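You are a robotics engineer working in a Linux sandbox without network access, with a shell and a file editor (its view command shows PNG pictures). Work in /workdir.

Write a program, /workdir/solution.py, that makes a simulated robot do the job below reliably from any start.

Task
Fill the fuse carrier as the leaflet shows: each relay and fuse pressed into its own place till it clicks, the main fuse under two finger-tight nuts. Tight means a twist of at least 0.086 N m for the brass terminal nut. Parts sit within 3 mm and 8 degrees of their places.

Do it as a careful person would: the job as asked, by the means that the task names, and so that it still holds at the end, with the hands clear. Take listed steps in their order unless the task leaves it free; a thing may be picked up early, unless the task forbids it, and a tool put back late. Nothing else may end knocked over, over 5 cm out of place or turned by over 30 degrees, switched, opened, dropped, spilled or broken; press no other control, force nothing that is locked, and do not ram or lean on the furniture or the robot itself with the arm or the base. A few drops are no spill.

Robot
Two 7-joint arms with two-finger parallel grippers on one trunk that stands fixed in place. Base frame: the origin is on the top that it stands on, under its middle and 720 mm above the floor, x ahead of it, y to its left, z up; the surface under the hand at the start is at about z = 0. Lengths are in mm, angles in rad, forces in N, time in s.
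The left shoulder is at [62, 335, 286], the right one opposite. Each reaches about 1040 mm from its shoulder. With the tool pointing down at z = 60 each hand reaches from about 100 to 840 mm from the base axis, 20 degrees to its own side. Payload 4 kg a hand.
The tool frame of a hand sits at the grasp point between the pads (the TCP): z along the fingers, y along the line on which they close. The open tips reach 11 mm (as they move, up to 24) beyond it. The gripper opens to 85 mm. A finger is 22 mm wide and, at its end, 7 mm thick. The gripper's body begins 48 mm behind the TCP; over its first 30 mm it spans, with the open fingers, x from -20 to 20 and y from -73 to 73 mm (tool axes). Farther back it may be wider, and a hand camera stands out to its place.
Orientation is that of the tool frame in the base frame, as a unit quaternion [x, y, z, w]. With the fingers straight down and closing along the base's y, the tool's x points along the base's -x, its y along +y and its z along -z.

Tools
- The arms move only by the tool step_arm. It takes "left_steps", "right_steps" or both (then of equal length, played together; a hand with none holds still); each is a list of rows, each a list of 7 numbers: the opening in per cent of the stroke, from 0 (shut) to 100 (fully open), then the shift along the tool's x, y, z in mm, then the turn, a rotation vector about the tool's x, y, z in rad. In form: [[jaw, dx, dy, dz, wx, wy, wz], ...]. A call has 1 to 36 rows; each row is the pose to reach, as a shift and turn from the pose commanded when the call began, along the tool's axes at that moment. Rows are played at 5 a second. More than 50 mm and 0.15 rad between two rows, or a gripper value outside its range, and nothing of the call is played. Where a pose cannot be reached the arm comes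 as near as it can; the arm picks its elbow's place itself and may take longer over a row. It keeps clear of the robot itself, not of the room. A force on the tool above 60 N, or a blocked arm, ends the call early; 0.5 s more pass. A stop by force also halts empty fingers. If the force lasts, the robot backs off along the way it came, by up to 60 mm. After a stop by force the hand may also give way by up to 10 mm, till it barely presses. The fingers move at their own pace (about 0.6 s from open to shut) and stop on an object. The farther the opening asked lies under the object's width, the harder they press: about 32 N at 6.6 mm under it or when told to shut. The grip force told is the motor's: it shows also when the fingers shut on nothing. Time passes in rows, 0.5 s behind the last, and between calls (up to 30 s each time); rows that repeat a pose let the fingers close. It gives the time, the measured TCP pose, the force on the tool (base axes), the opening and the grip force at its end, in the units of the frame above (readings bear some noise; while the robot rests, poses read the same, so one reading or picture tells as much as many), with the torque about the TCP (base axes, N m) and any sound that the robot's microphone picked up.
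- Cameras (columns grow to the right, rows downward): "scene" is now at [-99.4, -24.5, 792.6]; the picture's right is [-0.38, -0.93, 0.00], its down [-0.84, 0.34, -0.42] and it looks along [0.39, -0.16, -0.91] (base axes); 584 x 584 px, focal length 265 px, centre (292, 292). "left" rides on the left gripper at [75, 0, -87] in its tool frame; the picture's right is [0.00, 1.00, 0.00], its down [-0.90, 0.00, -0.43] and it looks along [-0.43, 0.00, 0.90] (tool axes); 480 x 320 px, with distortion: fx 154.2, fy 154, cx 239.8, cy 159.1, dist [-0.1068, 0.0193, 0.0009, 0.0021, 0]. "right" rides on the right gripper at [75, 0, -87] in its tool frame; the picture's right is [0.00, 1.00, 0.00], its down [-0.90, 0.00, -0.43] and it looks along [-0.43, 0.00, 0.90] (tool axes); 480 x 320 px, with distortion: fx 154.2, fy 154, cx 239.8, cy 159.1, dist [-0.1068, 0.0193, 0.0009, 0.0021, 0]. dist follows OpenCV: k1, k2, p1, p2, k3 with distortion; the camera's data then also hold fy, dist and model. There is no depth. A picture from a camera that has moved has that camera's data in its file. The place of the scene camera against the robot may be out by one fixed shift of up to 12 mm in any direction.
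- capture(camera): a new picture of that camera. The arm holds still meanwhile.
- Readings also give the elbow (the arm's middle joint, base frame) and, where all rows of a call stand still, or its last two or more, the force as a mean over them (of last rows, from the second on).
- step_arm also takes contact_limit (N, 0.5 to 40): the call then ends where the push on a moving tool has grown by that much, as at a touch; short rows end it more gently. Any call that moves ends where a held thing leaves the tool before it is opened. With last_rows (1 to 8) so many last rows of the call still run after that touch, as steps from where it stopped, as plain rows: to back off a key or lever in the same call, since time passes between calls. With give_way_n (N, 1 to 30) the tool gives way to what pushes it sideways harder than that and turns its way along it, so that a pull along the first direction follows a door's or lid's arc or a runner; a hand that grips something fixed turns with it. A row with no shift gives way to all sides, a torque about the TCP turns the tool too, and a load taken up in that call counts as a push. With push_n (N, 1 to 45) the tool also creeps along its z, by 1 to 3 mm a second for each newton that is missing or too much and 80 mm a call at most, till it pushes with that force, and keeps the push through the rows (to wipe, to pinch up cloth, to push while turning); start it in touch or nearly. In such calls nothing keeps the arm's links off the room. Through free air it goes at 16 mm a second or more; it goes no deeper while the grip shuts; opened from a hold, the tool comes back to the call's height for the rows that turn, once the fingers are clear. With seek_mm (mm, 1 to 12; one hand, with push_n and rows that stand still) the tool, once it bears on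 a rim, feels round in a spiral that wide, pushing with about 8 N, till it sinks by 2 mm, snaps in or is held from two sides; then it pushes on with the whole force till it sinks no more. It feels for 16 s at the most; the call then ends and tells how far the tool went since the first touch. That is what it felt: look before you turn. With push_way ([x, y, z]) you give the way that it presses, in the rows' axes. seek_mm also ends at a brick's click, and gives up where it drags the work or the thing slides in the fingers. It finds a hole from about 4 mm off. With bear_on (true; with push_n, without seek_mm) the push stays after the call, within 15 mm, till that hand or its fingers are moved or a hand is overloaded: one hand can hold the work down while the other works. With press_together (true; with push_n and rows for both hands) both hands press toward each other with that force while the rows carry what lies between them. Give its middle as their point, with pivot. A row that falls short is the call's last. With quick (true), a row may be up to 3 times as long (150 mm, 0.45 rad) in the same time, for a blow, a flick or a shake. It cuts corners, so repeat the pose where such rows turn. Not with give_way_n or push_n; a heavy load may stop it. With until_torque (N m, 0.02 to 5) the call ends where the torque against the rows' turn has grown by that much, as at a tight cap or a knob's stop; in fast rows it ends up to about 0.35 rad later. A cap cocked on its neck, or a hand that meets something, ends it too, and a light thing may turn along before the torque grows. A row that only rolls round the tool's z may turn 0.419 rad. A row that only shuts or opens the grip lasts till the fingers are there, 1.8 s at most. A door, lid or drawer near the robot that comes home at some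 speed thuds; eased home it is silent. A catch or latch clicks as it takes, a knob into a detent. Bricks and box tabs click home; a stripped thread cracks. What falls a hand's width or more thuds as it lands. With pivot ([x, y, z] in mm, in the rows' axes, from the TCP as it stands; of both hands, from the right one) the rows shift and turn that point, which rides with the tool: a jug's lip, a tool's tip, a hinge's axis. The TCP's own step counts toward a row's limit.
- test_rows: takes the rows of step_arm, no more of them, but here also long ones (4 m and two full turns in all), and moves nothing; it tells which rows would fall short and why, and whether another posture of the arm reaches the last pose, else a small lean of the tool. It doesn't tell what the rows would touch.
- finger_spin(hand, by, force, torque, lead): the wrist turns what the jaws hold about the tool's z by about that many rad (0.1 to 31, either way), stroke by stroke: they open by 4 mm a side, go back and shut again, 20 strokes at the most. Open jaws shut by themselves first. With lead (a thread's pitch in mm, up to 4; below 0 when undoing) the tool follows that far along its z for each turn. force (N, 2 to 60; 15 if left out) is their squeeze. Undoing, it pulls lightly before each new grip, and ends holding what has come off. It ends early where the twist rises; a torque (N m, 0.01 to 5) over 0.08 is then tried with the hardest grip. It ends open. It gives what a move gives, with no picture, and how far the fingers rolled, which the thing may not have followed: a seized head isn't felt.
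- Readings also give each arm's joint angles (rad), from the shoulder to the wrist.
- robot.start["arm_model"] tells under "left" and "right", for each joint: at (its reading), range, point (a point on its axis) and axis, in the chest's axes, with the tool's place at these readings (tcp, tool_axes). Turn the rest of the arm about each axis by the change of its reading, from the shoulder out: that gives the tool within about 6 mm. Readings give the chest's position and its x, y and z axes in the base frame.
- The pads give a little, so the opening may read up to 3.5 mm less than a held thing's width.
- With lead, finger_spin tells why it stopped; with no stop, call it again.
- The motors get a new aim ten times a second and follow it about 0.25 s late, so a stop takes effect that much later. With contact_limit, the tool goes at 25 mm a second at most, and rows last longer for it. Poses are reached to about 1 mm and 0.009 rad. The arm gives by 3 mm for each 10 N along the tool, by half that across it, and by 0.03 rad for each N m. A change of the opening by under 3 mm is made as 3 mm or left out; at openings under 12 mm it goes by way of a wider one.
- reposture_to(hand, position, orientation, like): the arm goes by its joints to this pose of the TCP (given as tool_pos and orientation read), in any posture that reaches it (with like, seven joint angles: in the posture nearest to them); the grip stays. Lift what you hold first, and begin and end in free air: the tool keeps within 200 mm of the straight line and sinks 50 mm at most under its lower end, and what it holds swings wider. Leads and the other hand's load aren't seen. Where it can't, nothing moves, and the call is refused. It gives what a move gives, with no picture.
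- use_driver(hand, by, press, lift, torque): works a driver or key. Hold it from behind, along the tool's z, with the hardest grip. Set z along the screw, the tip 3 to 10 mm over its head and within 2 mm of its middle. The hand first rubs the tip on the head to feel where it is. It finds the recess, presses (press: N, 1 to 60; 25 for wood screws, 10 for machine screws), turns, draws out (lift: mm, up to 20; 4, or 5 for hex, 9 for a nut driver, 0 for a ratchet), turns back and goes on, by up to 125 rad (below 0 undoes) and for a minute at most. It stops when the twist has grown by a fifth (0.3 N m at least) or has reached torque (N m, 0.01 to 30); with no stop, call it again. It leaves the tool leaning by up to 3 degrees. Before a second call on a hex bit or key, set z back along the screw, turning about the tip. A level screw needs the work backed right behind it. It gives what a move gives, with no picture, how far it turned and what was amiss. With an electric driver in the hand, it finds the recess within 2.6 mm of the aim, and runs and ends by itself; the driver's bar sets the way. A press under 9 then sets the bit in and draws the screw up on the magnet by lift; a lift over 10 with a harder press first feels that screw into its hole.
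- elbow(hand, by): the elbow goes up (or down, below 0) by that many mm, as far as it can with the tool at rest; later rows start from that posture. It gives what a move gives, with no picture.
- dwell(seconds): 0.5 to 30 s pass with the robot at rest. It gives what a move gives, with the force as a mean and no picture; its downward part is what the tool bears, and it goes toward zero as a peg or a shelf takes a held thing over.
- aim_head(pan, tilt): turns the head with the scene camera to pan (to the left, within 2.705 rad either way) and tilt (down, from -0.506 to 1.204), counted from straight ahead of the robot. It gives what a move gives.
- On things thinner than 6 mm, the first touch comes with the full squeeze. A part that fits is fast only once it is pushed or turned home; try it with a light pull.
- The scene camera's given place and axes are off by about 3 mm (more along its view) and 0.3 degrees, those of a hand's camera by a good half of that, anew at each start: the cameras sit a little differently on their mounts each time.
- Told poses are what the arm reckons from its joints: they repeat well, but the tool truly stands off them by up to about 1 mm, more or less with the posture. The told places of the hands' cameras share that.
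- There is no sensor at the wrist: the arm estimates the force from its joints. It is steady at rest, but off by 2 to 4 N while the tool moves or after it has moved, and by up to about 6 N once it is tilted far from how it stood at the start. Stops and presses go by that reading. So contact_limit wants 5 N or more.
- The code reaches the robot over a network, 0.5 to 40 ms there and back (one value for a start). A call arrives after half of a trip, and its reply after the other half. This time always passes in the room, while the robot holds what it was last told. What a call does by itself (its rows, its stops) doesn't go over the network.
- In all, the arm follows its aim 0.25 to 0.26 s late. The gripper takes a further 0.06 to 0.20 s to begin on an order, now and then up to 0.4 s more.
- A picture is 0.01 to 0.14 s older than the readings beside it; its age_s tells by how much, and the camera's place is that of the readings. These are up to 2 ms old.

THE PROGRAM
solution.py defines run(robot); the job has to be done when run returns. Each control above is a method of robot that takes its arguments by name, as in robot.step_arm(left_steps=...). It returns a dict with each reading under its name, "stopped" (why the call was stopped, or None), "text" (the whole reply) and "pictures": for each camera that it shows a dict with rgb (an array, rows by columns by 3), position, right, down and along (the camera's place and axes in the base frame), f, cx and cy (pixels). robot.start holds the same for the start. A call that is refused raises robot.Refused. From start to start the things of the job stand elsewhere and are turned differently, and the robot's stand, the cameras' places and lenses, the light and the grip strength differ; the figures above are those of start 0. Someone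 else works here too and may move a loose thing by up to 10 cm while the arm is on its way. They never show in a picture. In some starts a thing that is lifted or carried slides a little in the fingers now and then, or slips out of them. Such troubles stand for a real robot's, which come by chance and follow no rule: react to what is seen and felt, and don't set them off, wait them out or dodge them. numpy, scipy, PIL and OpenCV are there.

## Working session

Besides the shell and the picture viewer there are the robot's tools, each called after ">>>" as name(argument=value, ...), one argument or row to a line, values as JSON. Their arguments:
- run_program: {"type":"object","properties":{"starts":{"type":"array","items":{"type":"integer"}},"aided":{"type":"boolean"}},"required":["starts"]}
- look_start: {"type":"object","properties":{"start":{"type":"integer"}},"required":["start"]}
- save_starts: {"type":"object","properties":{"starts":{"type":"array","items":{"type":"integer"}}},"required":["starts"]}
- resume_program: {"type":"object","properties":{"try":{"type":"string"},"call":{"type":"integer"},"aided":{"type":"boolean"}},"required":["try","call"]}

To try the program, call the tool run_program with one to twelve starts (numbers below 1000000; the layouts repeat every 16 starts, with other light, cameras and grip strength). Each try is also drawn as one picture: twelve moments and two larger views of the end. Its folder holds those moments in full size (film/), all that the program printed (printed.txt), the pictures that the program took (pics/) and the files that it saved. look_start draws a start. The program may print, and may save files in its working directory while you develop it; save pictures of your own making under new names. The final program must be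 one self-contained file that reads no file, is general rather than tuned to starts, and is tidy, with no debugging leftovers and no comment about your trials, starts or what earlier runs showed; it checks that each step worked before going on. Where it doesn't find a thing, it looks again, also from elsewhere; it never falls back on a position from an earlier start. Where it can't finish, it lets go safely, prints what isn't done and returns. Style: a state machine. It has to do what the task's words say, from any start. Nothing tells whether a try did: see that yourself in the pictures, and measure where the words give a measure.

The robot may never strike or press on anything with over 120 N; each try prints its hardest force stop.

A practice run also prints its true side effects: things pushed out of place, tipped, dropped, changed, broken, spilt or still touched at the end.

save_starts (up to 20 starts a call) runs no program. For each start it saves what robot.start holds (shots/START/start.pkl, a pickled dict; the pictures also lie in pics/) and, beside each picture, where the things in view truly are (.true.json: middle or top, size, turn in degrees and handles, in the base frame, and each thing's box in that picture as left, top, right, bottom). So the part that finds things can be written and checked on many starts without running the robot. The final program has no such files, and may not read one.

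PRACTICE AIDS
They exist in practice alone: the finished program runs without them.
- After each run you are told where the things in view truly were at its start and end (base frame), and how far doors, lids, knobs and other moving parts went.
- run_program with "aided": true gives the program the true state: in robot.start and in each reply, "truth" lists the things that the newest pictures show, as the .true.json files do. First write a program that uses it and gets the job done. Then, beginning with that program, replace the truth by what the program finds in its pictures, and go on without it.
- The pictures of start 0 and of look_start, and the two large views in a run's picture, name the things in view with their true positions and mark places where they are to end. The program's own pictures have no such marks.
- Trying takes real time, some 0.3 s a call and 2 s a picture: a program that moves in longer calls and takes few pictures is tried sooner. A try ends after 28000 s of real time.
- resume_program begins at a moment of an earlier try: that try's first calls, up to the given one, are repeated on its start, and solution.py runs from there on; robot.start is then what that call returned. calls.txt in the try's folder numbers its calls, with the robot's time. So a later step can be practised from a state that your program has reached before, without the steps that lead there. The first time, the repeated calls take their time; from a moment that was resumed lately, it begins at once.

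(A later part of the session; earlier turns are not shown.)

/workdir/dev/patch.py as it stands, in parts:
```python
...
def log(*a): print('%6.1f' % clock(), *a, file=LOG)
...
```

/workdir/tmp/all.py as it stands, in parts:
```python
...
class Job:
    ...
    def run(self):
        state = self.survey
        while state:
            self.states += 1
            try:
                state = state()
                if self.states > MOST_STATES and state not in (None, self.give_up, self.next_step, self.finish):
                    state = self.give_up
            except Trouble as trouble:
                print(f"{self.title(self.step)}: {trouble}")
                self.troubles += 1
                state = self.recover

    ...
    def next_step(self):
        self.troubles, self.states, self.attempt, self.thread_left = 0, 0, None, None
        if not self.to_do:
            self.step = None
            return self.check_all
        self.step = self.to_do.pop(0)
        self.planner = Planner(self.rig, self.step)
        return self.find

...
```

>>> run_program(
  starts=[16,17,18,20,21,22,23,24],
  aided=true,
)

```text
start 16: the program ran to its end; ended at 1956 s after 1064 calls; force stops 0; side effects: none; picture: runs/017_start16/film.png
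truly, at the start (base frame, mm): main fuse middle [441.0, -341.0, 7.0], turned 94.0 degrees; brass terminal nut middle [426.0, -29.0, 6.0], turned 173.0 degrees; brass terminal nut middle [441.0, 125.0, 6.0], turned -128.0 degrees; black relay middle [366.0, 37.0, 14.0], turned 63.0 degrees; grey relay middle [218.0, 204.0, 14.0], turned -123.0 degrees; black relay middle [166.0, 69.0, 14.0], turned -154.0 degrees; blue relay middle [362.0, 165.0, 14.0], turned 109.0 degrees; pink cartridge fuse middle [269.0, 61.0, 6.0], turned -125.0 degrees; green cartridge fuse middle [280.0, 138.0, 6.0], turned 177.0 degrees; yellow cartridge fuse middle [96.0, -30.0, 6.0], turned -159.0 degrees; yellow blade fuse middle [372.0, -82.0, 5.0], turned -89.0 degrees; red blade fuse middle [108.0, -83.0, 5.0], turned 40.0 degrees; orange blade fuse middle [353.0, -427.0, 5.0], turned 11.0 degrees; yellow blade fuse middle [131.0, -618.0, 5.0], turned -96.0 degrees; blue blade fuse middle [160.0, -177.0, 5.0], turned -143.0 degrees; green blade fuse middle [426.0, -269.0, 5.0], turned -16.0 degrees
truly, at the end (base frame, mm): main fuse middle [273.0, -281.0, 50.0], turned 90.0 degrees; brass terminal nut middle [247.0, -281.0, 55.0], turned 160.0 degrees; brass terminal nut middle [298.0, -281.0, 55.0], turned -168.0 degrees; black relay middle [312.0, -98.0, 51.0], turned -90.0 degrees; grey relay middle [313.0, -143.0, 50.0], turned -90.0 degrees; black relay middle [313.0, -188.0, 50.0], turned -90.0 degrees; blue relay middle [312.0, -233.0, 50.0], turned -90.0 degrees; pink cartridge fuse middle [318.0, -55.0, 41.0], turned -90.0 degrees; green cartridge fuse middle [273.0, -55.0, 41.0], turned -90.0 degrees; yellow cartridge fuse middle [228.0, -55.0, 41.0], turned -90.0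 degrees; green blade fuse middle [238.0, -93.0, 46.0], turned -90.0 degrees; yellow blade fuse middle [238.0, -116.0, 47.0], turned 90.0 degrees; red blade fuse middle [238.0, -139.0, 47.0], turned -90.0 degrees; orange blade fuse middle [239.0, -162.0, 47.0], turned -90.0 degrees; yellow blade fuse middle [239.0, -185.0, 47.0], turned -90.0 degrees; blue blade fuse middle [239.0, -208.0, 47.0], turned -90.0 degrees
brass nut for (25, -108): the brass nut has left the fingers
brass nut for (25, -108): the left arm didn't get there: another posture
black relay for (40, -14): no click, 1 mm over the seat
yellow blade fuse for (-35, 58): the right arm didn't get there: another posture
yellow blade fuse for (-35, 58): the right arm didn't get there: another posture
green blade fuse for (-35, -57): no click, -15 mm over the seat
green blade fuse for (-35, -57): the green blade fuse has left the fingers
green blade fuse for (-35, -57): the right arm finds no free way
The carrier is filled.

start 17: the program ran to its end; ended at 2478 s after 1338 calls; force stops 0; side effects: none; picture: runs/017_start17/film.png
truly, at the start (base frame, mm): main fuse middle [389.0, -37.0, 7.0], turned 142.0 degrees; brass terminal nut middle [364.0, 96.0, 6.0], turned -164.0 degrees; black relay middle [357.0, 205.0, 14.0], turned 163.0 degrees; grey relay middle [270.0, 307.0, 14.0], turned 4.0 degrees; black relay middle [213.0, 465.0, 14.0], turned -53.0 degrees; blue relay middle [401.0, 312.0, 14.0], turned 78.0 degrees; pink cartridge fuse middle [86.0, 126.0, 6.0], turned 132.0 degrees; green cartridge fuse middle [227.0, 367.0, 6.0], turned -143.0 degrees; yellow cartridge fuse middle [314.0, 363.0, 6.0], turned -177.0 degrees; green blade fuse middle [35.0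, -230.0, 5.0], turned 130.0 degrees; yellow blade fuse middle [390.0, 35.0, 5.0], turned 128.0 degrees; red blade fuse middle [139.0, 83.0, 8.0], turned 169.0 degrees; orange blade fuse middle [116.0, -11.0, 5.0], turned -10.0 degrees; yellow blade fuse middle [61.0, -67.0, 5.0], turned -25.0 degrees; blue blade fuse middle [351.0, -226.0, 5.0], turned 31.0 degrees; green blade fuse middle [172.0, -79.0, 11.0], turned -74.0 degrees
truly, at the end (base frame, mm): main fuse middle [222.0, -31.0, 50.0], turned 90.0 degrees; brass terminal nut middle [197.0, -31.0, 55.0], turned -76.0 degrees; black relay middle [263.0, 152.0, 50.0], turned -90.0 degrees; grey relay middle [263.0, 107.0, 50.0], turned -90.0 degrees; black relay middle [263.0, 62.0, 50.0], turned -90.0 degrees; blue relay middle [262.0, 17.0, 51.0], turned -90.0 degrees; pink cartridge fuse middle [268.0, 195.0, 41.0], turned -90.0 degrees; green cartridge fuse middle [223.0, 195.0, 41.0], turned -90.0 degrees; yellow cartridge fuse middle [178.0, 195.0, 41.0], turned -90.0 degrees; green blade fuse middle [188.0, 157.0, 46.0], turned -90.0 degrees; yellow blade fuse middle [188.0, 65.0, 46.0], turned -90.0 degrees; red blade fuse middle [188.0, 111.0, 46.0], turned -90.0 degrees; orange blade fuse middle [187.0, 88.0, 46.0], turned -90.0 degrees; yellow blade fuse middle [188.0, 134.0, 46.0], turned -90.0 degrees; blue blade fuse middle [188.0, 42.0, 46.0], turned -90.0 degrees; green blade fuse middle [188.0, 19.0, 46.0], turned -90.0 degrees
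black relay for (40, -14): the black relay has left the fingers
black relay for (40, -14): the fingers shut at 36 mm, not at 28
black relay for (40, -14): no click, 13 mm over the seat
black relay for (40, -14): no click, 10 mm over the seat
black relay for (40, -14): no click, 14 mm over the seat
black relay for (40, -14): no click, 10 mm over the seat
black relay for (40, -14): no click, 9 mm over the seat
black relay for (40, -14): no click, 5 mm over the seat
black relay for (40, -14): no click, 9 mm over the seat
black relay for (40, -14): no click, 10 mm over the seat
black relay for (40, -14): no click, 11 mm over the seat
black relay for (40, -14): no click, 10 mm over the seat
black relay for (40, -14): no click, 8 mm over the seat
red blade fuse for (-35, 35): the fingers shut at 22 mm, not at 36
red blade fuse for (-35, 35): the red blade fuse has left the fingers
The carrier is filled.

start 18: the program ran to its end; ended at 2284 s after 1284 calls; force stops 0; side effects: none; picture: runs/017_start18/film.png
truly, at the start (base frame, mm): main fuse middle [373.0, -285.0, 7.0], turned -52.0 degrees; brass terminal nut middle [180.0, 35.0, 6.0], turned 63.0 degrees; brass terminal nut middle [389.0, 37.0, 6.0], turned -2.0 degrees; black relay middle [221.0, 222.0, 14.0], turned -37.0 degrees; grey relay middle [88.0, 45.0, 14.0], turned 70.0 degrees; black relay middle [233.0, 127.0, 14.0], turned -159.0 degrees; blue relay middle [448.0, -58.0, 14.0], turned -66.0 degrees; pink cartridge fuse middle [38.0, 106.0, 6.0], turned -90.0 degrees; green cartridge fuse middle [146.0, 2.0, 6.0], turned -177.0 degrees; yellow cartridge fuse middle [532.0, 118.0, 6.0], turned -43.0 degrees; green blade fuse middle [172.0, -90.0, 5.0], turned -129.0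 degrees; yellow blade fuse middle [453.0, -172.0, 5.0], turned -6.0 degrees; red blade fuse middle [21.0, -181.0, 5.0], turned -66.0 degrees; orange blade fuse middle [372.0, -138.0, 5.0], turned 117.0 degrees; yellow blade fuse middle [135.0, -206.0, 5.0], turned -129.0 degrees; blue blade fuse middle [266.0, -474.0, 5.0], turned -90.0 degrees
truly, at the end (base frame, mm): main fuse middle [273.0, -181.0, 50.0], turned -90.0 degrees; brass terminal nut middle [247.0, -181.0, 55.0], turned -138.0 degrees; brass terminal nut middle [299.0, -181.0, 55.0], turned 101.0 degrees; black relay middle [312.0, 2.0, 50.0], turned -90.0 degrees; grey relay middle [313.0, -43.0, 50.0], turned -90.0 degrees; black relay middle [313.0, -88.0, 50.0], turned -90.0 degrees; blue relay middle [312.0, -133.0, 50.0], turned -90.0 degrees; pink cartridge fuse middle [318.0, 45.0, 41.0], turned -90.0 degrees; green cartridge fuse middle [273.0, 45.0, 41.0], turned -90.0 degrees; yellow cartridge fuse middle [228.0, 45.0, 41.0], turned -90.0 degrees; green blade fuse middle [239.0, -131.0, 47.0], turned -90.0 degrees; yellow blade fuse middle [238.0, -16.0, 47.0], turned -90.0 degrees; red blade fuse middle [239.0, -39.0, 47.0], turned -90.0 degrees; orange blade fuse middle [239.0, -62.0, 47.0], turned -90.0 degrees; yellow blade fuse middle [239.0, -85.0, 46.0], turned -90.0 degrees; blue blade fuse middle [239.0, -108.0, 47.0], turned -90.0 degrees
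black relay for (40, -14): no click, 3 mm over the seat
The carrier is filled.

start 20: the program ran to its end; ended at 2337 s after 1273 calls; force stops 0; side effects: none; picture: runs/017_start20/film.png
truly, at the start (base frame, mm): main fuse middle [37.0, -626.0, 7.0], turned -54.0 degrees; brass terminal nut middle [389.0, 41.0, 6.0], turned 98.0 degrees; brass terminal nut middle [392.0, -184.0, 6.0], turned -5.0 degrees; black relay middle [77.0, 49.0, 14.0], turned -142.0 degrees; grey relay middle [304.0, -53.0, 14.0], turned -145.0 degrees; black relay middle [316.0, 66.0, 14.0], turned -89.0 degrees; blue relay middle [204.0, -15.0, 14.0], turned -13.0 degrees; pink cartridge fuse middle [100.0, -157.0, 6.0], turned 176.0 degrees; green cartridge fuse middle [48.0, -248.0, 6.0], turned -56.0 degrees; yellow cartridge fuse middle [387.0, -136.0, 6.0], turned -158.0 degrees; green blade fuse middle [146.0, -651.0, 5.0], turned 92.0 degrees; red blade fuse middle [414.0, -498.0, 5.0], turned -48.0 degrees; orange blade fuse middle [339.0, -686.0, 5.0], turned 111.0 degrees; yellow blade fuse middle [368.0, -430.0, 5.0], turned 24.0 degrees; blue blade fuse middle [156.0, -254.0, 5.0], turned 124.0 degrees; green blade fuse middle [189.0, -312.0, 8.0], turned 165.0 degrees
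truly, at the end (base frame, mm): main fuse middle [273.0, -381.0, 50.0], turned -90.0 degrees; brass terminal nut middle [247.0, -381.0, 55.0], turned -15.0 degrees; brass terminal nut middle [299.0, -381.0, 55.0], turned -171.0 degrees; black relay middle [312.0, -288.0, 50.0], turned -90.0 degrees; grey relay middle [314.0, -243.0, 50.0], turned -89.0 degrees; black relay middle [313.0, -198.0, 50.0], turned -90.0 degrees; blue relay middle [290.0, -3.0, 19.0], turned -180.0 degrees; pink cartridge fuse middle [318.0, -155.0, 41.0], turned -90.0 degrees; green cartridge fuse middle [273.0, -154.0, 42.0], turned -90.0 degrees; yellow cartridge fuse middle [228.0, -155.0, 41.0], turned -90.0 degrees; green blade fuse middle [239.0, -193.0, 46.0], turned -90.0 degrees; yellow blade fuse middle [239.0, -285.0, 47.0], turned -90.0 degrees; red blade fuse middle [238.0, -239.0, 46.0], turned -90.0 degrees; orange blade fuse middle [238.0, -262.0, 47.0], turned -90.0 degrees; yellow blade fuse middle [238.0, -216.0, 47.0], turned -90.0 degrees; blue blade fuse middle [238.0, -308.0, 47.0], turned -90.0 degrees
blue relay for (40, -59): the blue relay has left the fingers
blue relay for (40, -59): the fingers shut at 37 mm, not at 28
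blue relay for (40, -59): the fingers touch something 10 mm short of the part
blue relay for (40, -59): the fingers touch something 7 mm short of the part
blue relay for (40, -59): the fingers touch something 8 mm short of the part
blue relay for (40, -59): the fingers touch something 4 mm short of the part
blue relay for (40, -59): the fingers touch something 11 mm short of the part
blue relay for (40, -59): the fingers touch something 9 mm short of the part
blue relay for (40, -59): the fingers touch something 9 mm short of the part
blue relay for (40, -59): the fingers touch something 6 mm short of the part
blue relay for (40, -59): the fingers shut at 37 mm, not at 28
blue relay for (40, -59): the fingers touch something 6 mm short of the part
blue relay for (40, -59): the fingers touch something 6 mm short of the part
green blade fuse for (-35, -57): the left arm finds no free way
blue relay for (40, -59): the fingers shut at 37 mm, not at 28
blue relay for (40, -59): the fingers shut at 37 mm, not at 28
blue relay for (40, -59): the fingers touch something 5 mm short of the part
blue relay for (40, -59): the fingers shut at 37 mm, not at 28
blue relay for (40, -59): the fingers shut at 37 mm, not at 28
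blue relay for (40, -59): the fingers touch something 11 mm short of the part
blue relay for (40, -59): the fingers touch something 11 mm short of the part
blue relay for (40, -59): the fingers shut at 37 mm, not at 28
blue relay for (40, -59): the fingers touch something 12 mm short of the part
blue relay for (40, -59): the fingers touch something 4 mm short of the part
blue relay for (40, -59): the fingers shut at 37 mm, not at 28
blue relay for (40, -59): the fingers touch something 7 mm short of the part
blue relay for (40, -59): the fingers shut at 37 mm, not at 28
Not done: blue relay for (40, -59)

start 21: the program ran to its end; ended at 2703 s after 1427 calls; force stops 0; side effects: none; picture: runs/017_start21/film.png
truly, at the start (base frame, mm): main fuse middle [385.0, -556.0, 7.0], turned -130.0 degrees; brass terminal nut middle [331.0, 55.0, 6.0], turned 136.0 degrees; black relay middle [391.0, 169.0, 14.0], turned 43.0 degrees; grey relay middle [363.0, -155.0, 14.0], turned 107.0 degrees; black relay middle [80.0, 97.0, 14.0], turned 38.0 degrees; blue relay middle [266.0, 87.0, 14.0], turned -79.0 degrees; pink cartridge fuse middle [255.0, -43.0, 6.0], turned -30.0 degrees; green cartridge fuse middle [158.0, -135.0, 6.0], turned -38.0 degrees; yellow cartridge fuse middle [346.0, -8.0, 6.0], turned 162.0 degrees; yellow blade fuse middle [197.0, -430.0, 9.0], turned -155.0 degrees; red blade fuse middle [422.0, -178.0, 5.0], turned -57.0 degrees; orange blade fuse middle [426.0, -382.0, 5.0], turned -79.0 degrees; yellow blade fuse middle [120.0, -431.0, 5.0], turned -160.0 degrees; blue blade fuse middle [140.0, -613.0, 5.0], turned 48.0 degrees; green blade fuse middle [442.0, -485.0, 5.0], turned 126.0 degrees; leaflet middle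 [605.0, -283.0, 133.0], turned -84.0 degrees
truly, at the end (base frame, mm): main fuse middle [272.0, -381.0, 50.0], turned 90.0 degrees; black relay middle [313.0, -198.0, 50.0], turned -90.0 degrees; grey relay middle [312.0, -243.0, 50.0], turned -90.0 degrees; black relay middle [313.0, -288.0, 50.0], turned -90.0 degrees; blue relay middle [314.0, -333.0, 50.0], turned -90.0 degrees; yellow blade fuse middle [195.0, -423.0, 17.0], turned -165.0 degrees; red blade fuse middle [238.0, -239.0, 46.0], turned -90.0 degrees; orange blade fuse middle [239.0, -262.0, 47.0], turned -90.0 degrees; yellow blade fuse middle [238.0, -216.0, 47.0], turned 90.0 degrees; blue blade fuse middle [238.0, -308.0, 46.0], turned -90.0 degrees; green blade fuse middle [238.0, -193.0, 46.0], turned -90.0 degrees
pink cartridge fuse for (45, 119): the pink cartridge fuse has left the fingers
pink cartridge fuse for (45, 119): the pink cartridge fuse has left the fingers
green cartridge fuse for (0, 119): the green cartridge fuse has left the fingers
yellow blade fuse for (-35, 58): the yellow blade fuse has left the fingers
yellow blade fuse for (-35, 58): the fingers shut at 9 mm, not at 35
yellow blade fuse for (-35, 58): the left arm finds no free way
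yellow blade fuse for (-35, -11): the right arm didn't get there: another posture
Not done: yellow blade fuse for (-35, -11); green blade fuse for (-35, -57)

start 22: the program ran to its end; ended at 2575 s after 1350 calls; force stops 0; side effects: none; picture: runs/017_start22/film.png
truly, at the start (base frame, mm): main fuse middle [419.0, -213.0, 7.0], turned 174.0 degrees; brass terminal nut middle [317.0, 316.0, 6.0], turned -163.0 degrees; black relay middle [199.0, 198.0, 14.0], turned 97.0 degrees; grey relay middle [457.0, 7.0, 14.0], turned -140.0 degrees; black relay middle [133.0, 10.0, 14.0], turned 170.0 degrees; blue relay middle [292.0, 253.0, 14.0], turned 72.0 degrees; pink cartridge fuse middle [350.0, 178.0, 6.0], turned -131.0 degrees; green cartridge fuse middle [153.0, 57.0, 6.0], turned -86.0 degrees; yellow cartridge fuse middle [185.0, -90.0, 6.0], turned -171.0 degrees; green blade fuse middle [433.0, -338.0, 5.0], turned 168.0 degrees; yellow blade fuse middle [414.0, -423.0, 5.0], turned 2.0 degrees; red blade fuse middle [368.0, -155.0, 5.0], turned -113.0 degrees; orange blade fuse middle [270.0, -238.0, 6.0], turned -90.0 degrees; yellow blade fuse middle [351.0, -227.0, 10.0], turned -37.0 degrees; blue blade fuse middle [13.0, -219.0, 5.0], turned -148.0 degrees; green blade fuse middle [137.0, -97.0, 5.0], turned -103.0 degrees
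truly, at the end (base frame, mm): main fuse middle [273.0, -181.0, 50.0], turned 90.0 degrees; brass terminal nut middle [248.0, -181.0, 55.0], turned -115.0 degrees; brass terminal nut middle [298.0, -181.0, 55.0], turned -109.0 degrees; black relay middle [313.0, -88.0, 50.0], turned -90.0 degrees; grey relay middle [290.0, 181.0, 19.0], turned 90.0 degrees; black relay middle [313.0, 2.0, 50.0], turned -90.0 degrees; blue relay middle [312.0, -133.0, 50.0], turned -90.0 degrees; pink cartridge fuse middle [318.0, 45.0, 41.0], turned -90.0 degrees; green cartridge fuse middle [273.0, 45.0, 41.0], turned -90.0 degrees; yellow cartridge fuse middle [228.0, 45.0, 41.0], turned 90.0 degrees; green blade fuse middle [238.0, -131.0, 47.0], turned -90.0 degrees; yellow blade fuse middle [238.0, -85.0, 47.0], turned -90.0 degrees; red blade fuse middle [237.0, -39.0, 47.0], turned -90.0 degrees; orange blade fuse middle [239.0, -62.0, 47.0], turned -90.0 degrees; yellow blade fuse middle [238.0, -16.0, 46.0], turned -90.0 degrees; blue blade fuse middle [238.0, -108.0, 47.0], turned -90.0 degrees
grey relay for (40, 31): no click, 11 mm over the seat
grey relay for (40, 31): no click, 12 mm over the seat
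grey relay for (40, 31): no click, 6 mm over the seat
grey relay for (40, 31): no click, 7 mm over the seat
grey relay for (40, 31): no click, 8 mm over the seat
grey relay for (40, 31): no click, 8 mm over the seat
grey relay for (40, 31): no click, 12 mm over the seat
grey relay for (40, 31): no click, 12 mm over the seat
grey relay for (40, 31): no click, 11 mm over the seat
grey relay for (40, 31): no click, 8 mm over the seat
grey relay for (40, 31): no click, 8 mm over the seat
grey relay for (40, 31): no click, 7 mm over the seat
grey relay for (40, 31): no click, 10 mm over the seat
black relay for (40, -14): no click, 7 mm over the seat
black relay for (40, -14): no click, 0 mm over the seat
black relay for (40, -14): no click, 7 mm over the seat
black relay for (40, -14): no click, 0 mm over the seat
black relay for (40, -14): no click, 7 mm over the seat
black relay for (40, -14): no click, 6 mm over the seat
yellow cartridge fuse for (-45, 119): no click, 6 mm over the seat
grey relay for (40, 31): no click, 6 mm over the seat
grey relay for (40, 31): no click, 8 mm over the seat
grey relay for (40, 31): no click, 10 mm over the seat
grey relay for (40, 31): no click, 12 mm over the seat
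grey relay for (40, 31): no click, 10 mm over the seat
grey relay for (40, 31): no click, 12 mm over the seat
grey relay for (40, 31): no click, 8 mm over the seat
grey relay for (40, 31): no click, 11 mm over the seat
grey relay for (40, 31): no click, 7 mm over the seat
grey relay for (40, 31): no click, 8 mm over the seat
grey relay for (40, 31): no click, 10 mm over the seat
grey relay for (40, 31): no click, 13 mm over the seat
grey relay for (40, 31): no click, 11 mm over the seat
Not done: grey relay for (40, 31)

start 23: the program ran to its end; ended at 2710 s after 1452 calls; force stops 0; side effects: fc fuse5 is still touched; fc fuse6 is still touched; picture: runs/017_start23/film.png
truly, at the start (base frame, mm): main fuse middle [97.0, -636.0, 7.0], turned -154.0 degrees; black relay middle [248.0, -5.0, 14.0], turned 133.0 degrees; grey relay middle [356.0, -14.0, 14.0], turned -82.0 degrees; black relay middle [45.0, -133.0, 14.0], turned 144.0 degrees; blue relay middle [287.0, 65.0, 14.0], turned 28.0 degrees; pink cartridge fuse middle [400.0, 51.0, 6.0], turned -20.0 degrees; green cartridge fuse middle [158.0, -4.0, 6.0], turned -106.0 degrees; yellow cartridge fuse middle [133.0, 113.0, 6.0], turned -75.0 degrees; green blade fuse middle [394.0, -419.0, 5.0], turned -132.0 degrees; yellow blade fuse middle [384.0, -296.0, 5.0], turned -50.0 degrees; red blade fuse middle [378.0, -129.0, 5.0], turned -73.0 degrees; orange blade fuse middle [329.0, -649.0, 5.0], turned -22.0 degrees; yellow blade fuse middle [336.0, -455.0, 5.0], turned 64.0 degrees; blue blade fuse middle [-2.0, -468.0, 5.0], turned 104.0 degrees; leaflet middle [537.0, -164.0, 133.0], turned -88.0 degrees
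truly, at the end (base frame, mm): brass terminal nut middle [249.0, -331.0, 55.0], turned 102.0 degrees; black relay middle [263.0, -238.0, 50.0], turned -90.0 degrees; grey relay middle [263.0, -193.0, 50.0], turned -89.0 degrees; black relay middle [263.0, -148.0, 50.0], turned -90.0 degrees; pink cartridge fuse middle [268.0, -105.0, 41.0], turned -90.0 degrees; green cartridge fuse middle [223.0, -105.0, 41.0], turned 90.0 degrees; yellow cartridge fuse middle [178.0, -105.0, 41.0], turned -90.0 degrees; green blade fuse middle [188.0, -143.0, 47.0], turned 90.0 degrees; yellow blade fuse middle [188.0, -235.0, 47.0], turned -90.0 degrees; red blade fuse middle [188.0, -189.0, 47.0], turned -90.0 degrees; orange blade fuse middle [188.0, -212.0, 47.0], turned -90.0 degrees; yellow blade fuse middle [189.0, -166.0, 47.0], turned -90.0 degrees; blue blade fuse middle [181.0, -307.0, 61.0], turned -84.0 degrees; green blade fuse middle [179.0, -274.0, 48.0], turned 93.0 degrees; leaflet middle [537.0, -164.0, 133.0], turned -88.0 degrees
blue relay for (40, -59): the blue relay has left the fingers
blue relay for (40, -59): the blue relay has left the fingers
blue relay for (40, -59): the fingers touch something 4 mm short of the part
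blue relay for (40, -59): the fingers touch something 13 mm short of the part
blue relay for (40, -59): the fingers shut at 37 mm, not at 28
blue relay for (40, -59): the fingers touch something 14 mm short of the part
blue relay for (40, -59): the fingers touch something 12 mm short of the part
blue relay for (40, -59): the fingers touch something 9 mm short of the part
blue relay for (40, -59): the fingers touch something 13 mm short of the part
blue relay for (40, -59): the fingers touch something 11 mm short of the part
blue relay for (40, -59): the fingers shut at 37 mm, not at 28
blue relay for (40, -59): the fingers touch something 13 mm short of the part
blue relay for (40, -59): the fingers shut at 37 mm, not at 28
blue relay for (40, -59): the right arm didn't get there: another posture
green cartridge fuse for (0, 119): the green cartridge fuse has left the fingers
green cartridge fuse for (0, 119): no click, 6 mm over the seat
green cartridge fuse for (0, 119): no click, 9 mm over the seat
green cartridge fuse for (0, 119): no click, 1 mm over the seat
green cartridge fuse for (0, 119): no click, 6 mm over the seat
green cartridge fuse for (0, 119): no click, 4 mm over the seat
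yellow blade fuse for (-35, 58): the right arm didn't get there: another posture
green blade fuse for (-35, -57): the right arm finds no free way
green blade fuse for (-35, -57): the right arm didn't get there: another posture
green blade fuse for (-35, -57): the right arm didn't get there: another posture
green blade fuse for (-35, -57): no click, 7 mm over the seat
green blade fuse for (-35, -57): no click, 4 mm over the seat
green blade fuse for (-35, -57): no click, -4 mm over the seat
green blade fuse for (-35, -57): no click, -4 mm over the seat
Not done: blue relay for (40, -59); green blade fuse for (-35, -57)

start 24: the program ran to its end; ended at 2711 s after 1406 calls; force stops 0; side effects: none; picture: runs/017_start24/film.png
truly, at the start (base frame, mm): main fuse middle [96.0, -75.0, 7.0], turned 161.0 degrees; brass terminal nut middle [272.0, 345.0, 6.0], turned -41.0 degrees; brass terminal nut middle [369.0, 306.0, 6.0], turned 115.0 degrees; black relay middle [73.0, 118.0, 14.0], turned 115.0 degrees; grey relay middle [432.0, 137.0, 14.0], turned 52.0 degrees; black relay middle [446.0, 334.0, 14.0], turned 129.0 degrees; blue relay middle [319.0, 352.0, 14.0], turned 107.0 degrees; pink cartridge fuse middle [424.0, 61.0, 6.0], turned -70.0 degrees; green cartridge fuse middle [161.0, 155.0, 6.0], turned -24.0 degrees; yellow cartridge fuse middle [134.0, 93.0, 6.0], turned -102.0 degrees; green blade fuse middle [430.0, -25.0, 5.0], turned -80.0 degrees; yellow blade fuse middle [154.0, -275.0, 5.0], turned 47.0 degrees; red blade fuse middle [272.0, -394.0, 5.0], turned -118.0 degrees; orange blade fuse middle [450.0, -217.0, 5.0], turned -164.0 degrees; yellow blade fuse middle [278.0, -188.0, 23.0], turned 90.0 degrees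; blue blade fuse middle [365.0, -7.0, 5.0], turned -96.0 degrees
truly, at the end (base frame, mm): 
grey relay for (40, 31): the fingers shut at 37 mm, not at 28
grey relay for (40, 31): the fingers shut at 41 mm, not at 28
black relay for (40, -14): no click, -3 mm over the seat
black relay for (40, -14): no click, -4 mm over the seat
black relay for (40, -14): no click, 3 mm over the seat
black relay for (40, -14): no click, 2 mm over the seat
black relay for (40, -14): no click, -1 mm over the seat
black relay for (40, -14): no click, 1 mm over the seat
black relay for (40, -14): no click, 1 mm over the seat
black relay for (40, -14): no click, -1 mm over the seat
black relay for (40, -14): no click, -1 mm over the seat
black relay for (40, -14): no click, 0 mm over the seat
black relay for (40, -14): no click, -2 mm over the seat
black relay for (40, -14): no click, 0 mm over the seat
black relay for (40, -14): the fingers touch something 11 mm short of the part
pink cartridge fuse for (45, 119): no click, 0 mm over the seat
pink cartridge fuse for (45, 119): no click, -4 mm over the seat
yellow blade fuse for (-35, -11): the left arm finds no free way
Not done: black relay for (40, -14); yellow blade fuse for (-35, -11); blue blade fuse for (-35, -34); green blade fuse for (-35, -57)
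```

```bash
awk 'NR%4==1' /workdir/tmp/mem.txt | tr '\n' ';'
```

```text
21:09:46 333 1.19;21:17:46 1108 0.16;21:25:46 1029 0.30;21:33:46 1132 0.38;21:41:46 1193 0.86;21:49:46 1241 0.72;21:57:46 1094 0.58;22:05:47 911 0.57;22:13:47 462 0.08;
```

```bash
cd /workdir; cat > dev/sum.py <<'E'
# sum.py RUN [min states]: the states of each step that wasn't plain
import sys,glob,re
AB=dict(find='f',inspect='i',pick='P',carry='',line_up='L',press_home='!',hand_over='H',park='K',recover='*',give_up='GIVEUP',done='',next_step='',tighten='T',set_on_stud='!',lay_on_studs='!')
for f in sorted(glob.glob('/workdir/runs/%s*/log.txt'%sys.argv[1])):
    out=[];cur=None
    for l in open(f):
        w=l.split()
        if len(w)>2 and w[1]=='STATE':
            t=float(w[0])
            if w[2]=='next_step' or cur is None or w[2] in('check_all',):
                if cur: out.append((cur[0],cur[1],t-cur[1],cur[2]))
                cur=[None,t,'']
            else:
                m=re.search(r'step (\w+)',l); cur[0]=m.group(1); cur[2]+=AB.get(w[2],'<'+w[2]+'>')
    out.append((cur[0],cur[1],t-cur[1],cur[2]))
    lim=int(sys.argv[2]) if len(sys.argv)>2 else 0
    print(f.split('/')[-2][4:],' '.join('%s@%.0f:%s'%(s,t0,re.sub(r'f{3,}',lambda m:'f%d'%len(m.group()),q)[:60]) for s,t0,d,q in out if len(q.replace('f',''))>lim or q.count('f')>8),'END',t)
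E
python3 dev/sum.py 017 5; grep -h "grip moved" runs/017*/log.txt | python3 -c "
import sys,re,numpy as np
R=[]
for l in sys.stdin:
    m=re.search(r'err \[([^\]]*)\]',l)
    if m: R.append([float(x) for x in m.group(1).split()])
R=np.array(R); n=np.linalg.norm(R,axis=1); print(len(R),np.percentile(n,[50,75,90,95]).round(1))"; grep -h "left the tool" runs/017*/log.txt | grep -v TROUB | wc -l; grep -hc refused runs/017*/log.txt | tr '\n' ' '
```

```text
start16 None@0:<calibrate> 2@282:f4iPL*f14iPL*L!T 3@621:fiPHLLLLL! 5@783:fiPHLL!*LL! 10@1144:fiPKiPHL! 11@1239:fiPKiPH*H*HL! 12@1349:fiPKiPHL! 14@1508:fiPHHL! 16@1657:fiPHKiPHL!*LKiPH*f8iPH*HL! None@1948:<finish><report> END 1955.7
start17 None@0:<calibrate> 3@496:fifiPHLL! 5@635:fiPHLKiPH*fifif3iP*fiPHL!*L!*L!*L!*LL!*L!*LLL!*LLL!*LLKiPLL! 6@1153:fiPHLL! 8@1279:fiffif3iffiffiffif3if15iffiPHL! 10@1607:fiPHKiPL! 11@1705:fiPKiPHL! 12@1822:fiP*fiPK*ffiPHL! 13@1948:fiPKiPHKiPHL! 16@2250:fiPKiPHKiPHL! None@2471:<finish><report> END 2478.0
start18 None@0:<calibrate> 3@518:fiPHLLLLL! 4@608:fiPHKiPHL! 5@733:fiPHL!*L! 8@973:fifififfif4if4if4iffifif12if3if4ififif3iffifif9if4if4ififfif 10@1524:fifiPHL! 13@1725:fiPKiPHL! 16@1986:fiPKiPHL! 8@2083:f12iPKiPHL! None@2278:<finish><report> END 2283.5
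start20 None@0:<calibrate> 3@486:fiPHLLLL! 4@560:fiPHLLLL! 5@646:f3iPHLL! 6@733:fiPHL*fiffiPH*H*H*H*H*H*H*H*H*H*H*H*GIVEUP 8@1140:fiPKiPHL! 11@1385:fiPKiPHL! 12@1490:fiPHLLL! 14@1629:fiPKiPHL! 15@1750:fiPKiPHKiPHL! 16@1896:fiP*fiPKiPHL! 6@2045:fiPH*H*H*H*H*H*H*H*H*H*H*H*H*GIVEUP None@2331:<finish><report> END 2336.9
start21 None@0:<calibrate> 4@570:fiPKiPHLLL! 5@678:fiPHLLLLLL! 7@822:fiPH*ffiPH*ffiPHL! 8@942:fiPHL*fif8if4ififfifif29iffif4ififififfiPKiPHL! 11@1554:fiPK*fiP*fiffiPHH*HL! 13@1794:fiPHKiPHL! 14@1913:f23*f107GIVEUP 15@2501:fiPHLLL! 16@2599:f17<report> END 2702.5
start22 None@0:<calibrate> 1@83:fiPKiPL!T 3@544:fiPHLLLLL! 4@633:fiPHKiPLLL!*L!*LLLL!*L!*L!*L!*LL!*L!*LLL!*L!*L!*L!*LL!*GIVEU 5@1080:fiPHLLL!*L!*L!*L!*L!*L!*LLLLLLLLLLL! 6@1327:fiPHLLLLLL! 8@1476:fiPHLLLLL! 9@1545:fiPKiPHL!*L! 12@1796:fiPKiPHL! 13@1893:fiPKiPHL! 15@2037:fiPKiPHL! 4@2213:fiPLL!*L!*L!*L!*LL!*L!*L!*L!*L!*L!*L!*LLL!*KiPL!*GIVEUP None@2565:<finish><report> END 2575.2
start23 None@0:<calibrate> 0@42:ffiPLKiPL! 3@543:fiPHLLL! 5@678:fifiPHL! 6@758:fiPH*f3iPH*ffiPH*H*H*H*H*H*H*H*H*H*H*GIVEUP*GIVEUP 8@1142:fiPHL*fiffiPHL!*L!*KiPL!*LKiPL!*L!*L! 10@1540:fif5iPHKififfifif3iPHL! 11@1707:fiPH*HL! 14@1916:fiPHKiPHKiPHKiPHHL! 15@2109:fiPKiPHHL! 16@2245:f8*f22iPK*K*KiPHKiPHKiPHL!*LLL!*LL!*LLLL!*<report> END 2709.6
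start24 None@0:<calibrate> 3@483:fifiPHL! 4@553:fiP*fiP*fiPHL! 5@656:fiPHLLLLLLLLLLLLLLLLLLLLLLLL!*L!*L!*L!*L!*L!*L!*L!*L!*L!*L!* 7@1290:fiPHL!*L!*LKiPL! 8@1465:fiPKiPHL! 11@1692:fifiPKiPHKiPHL! 12@1835:fiPKiPHL! 14@1991:f40*f82<report> END 2711.1
479 [ 1.7  4.6  8.6 11.4]
14
16 3 7 10 5 1 27 0 
```

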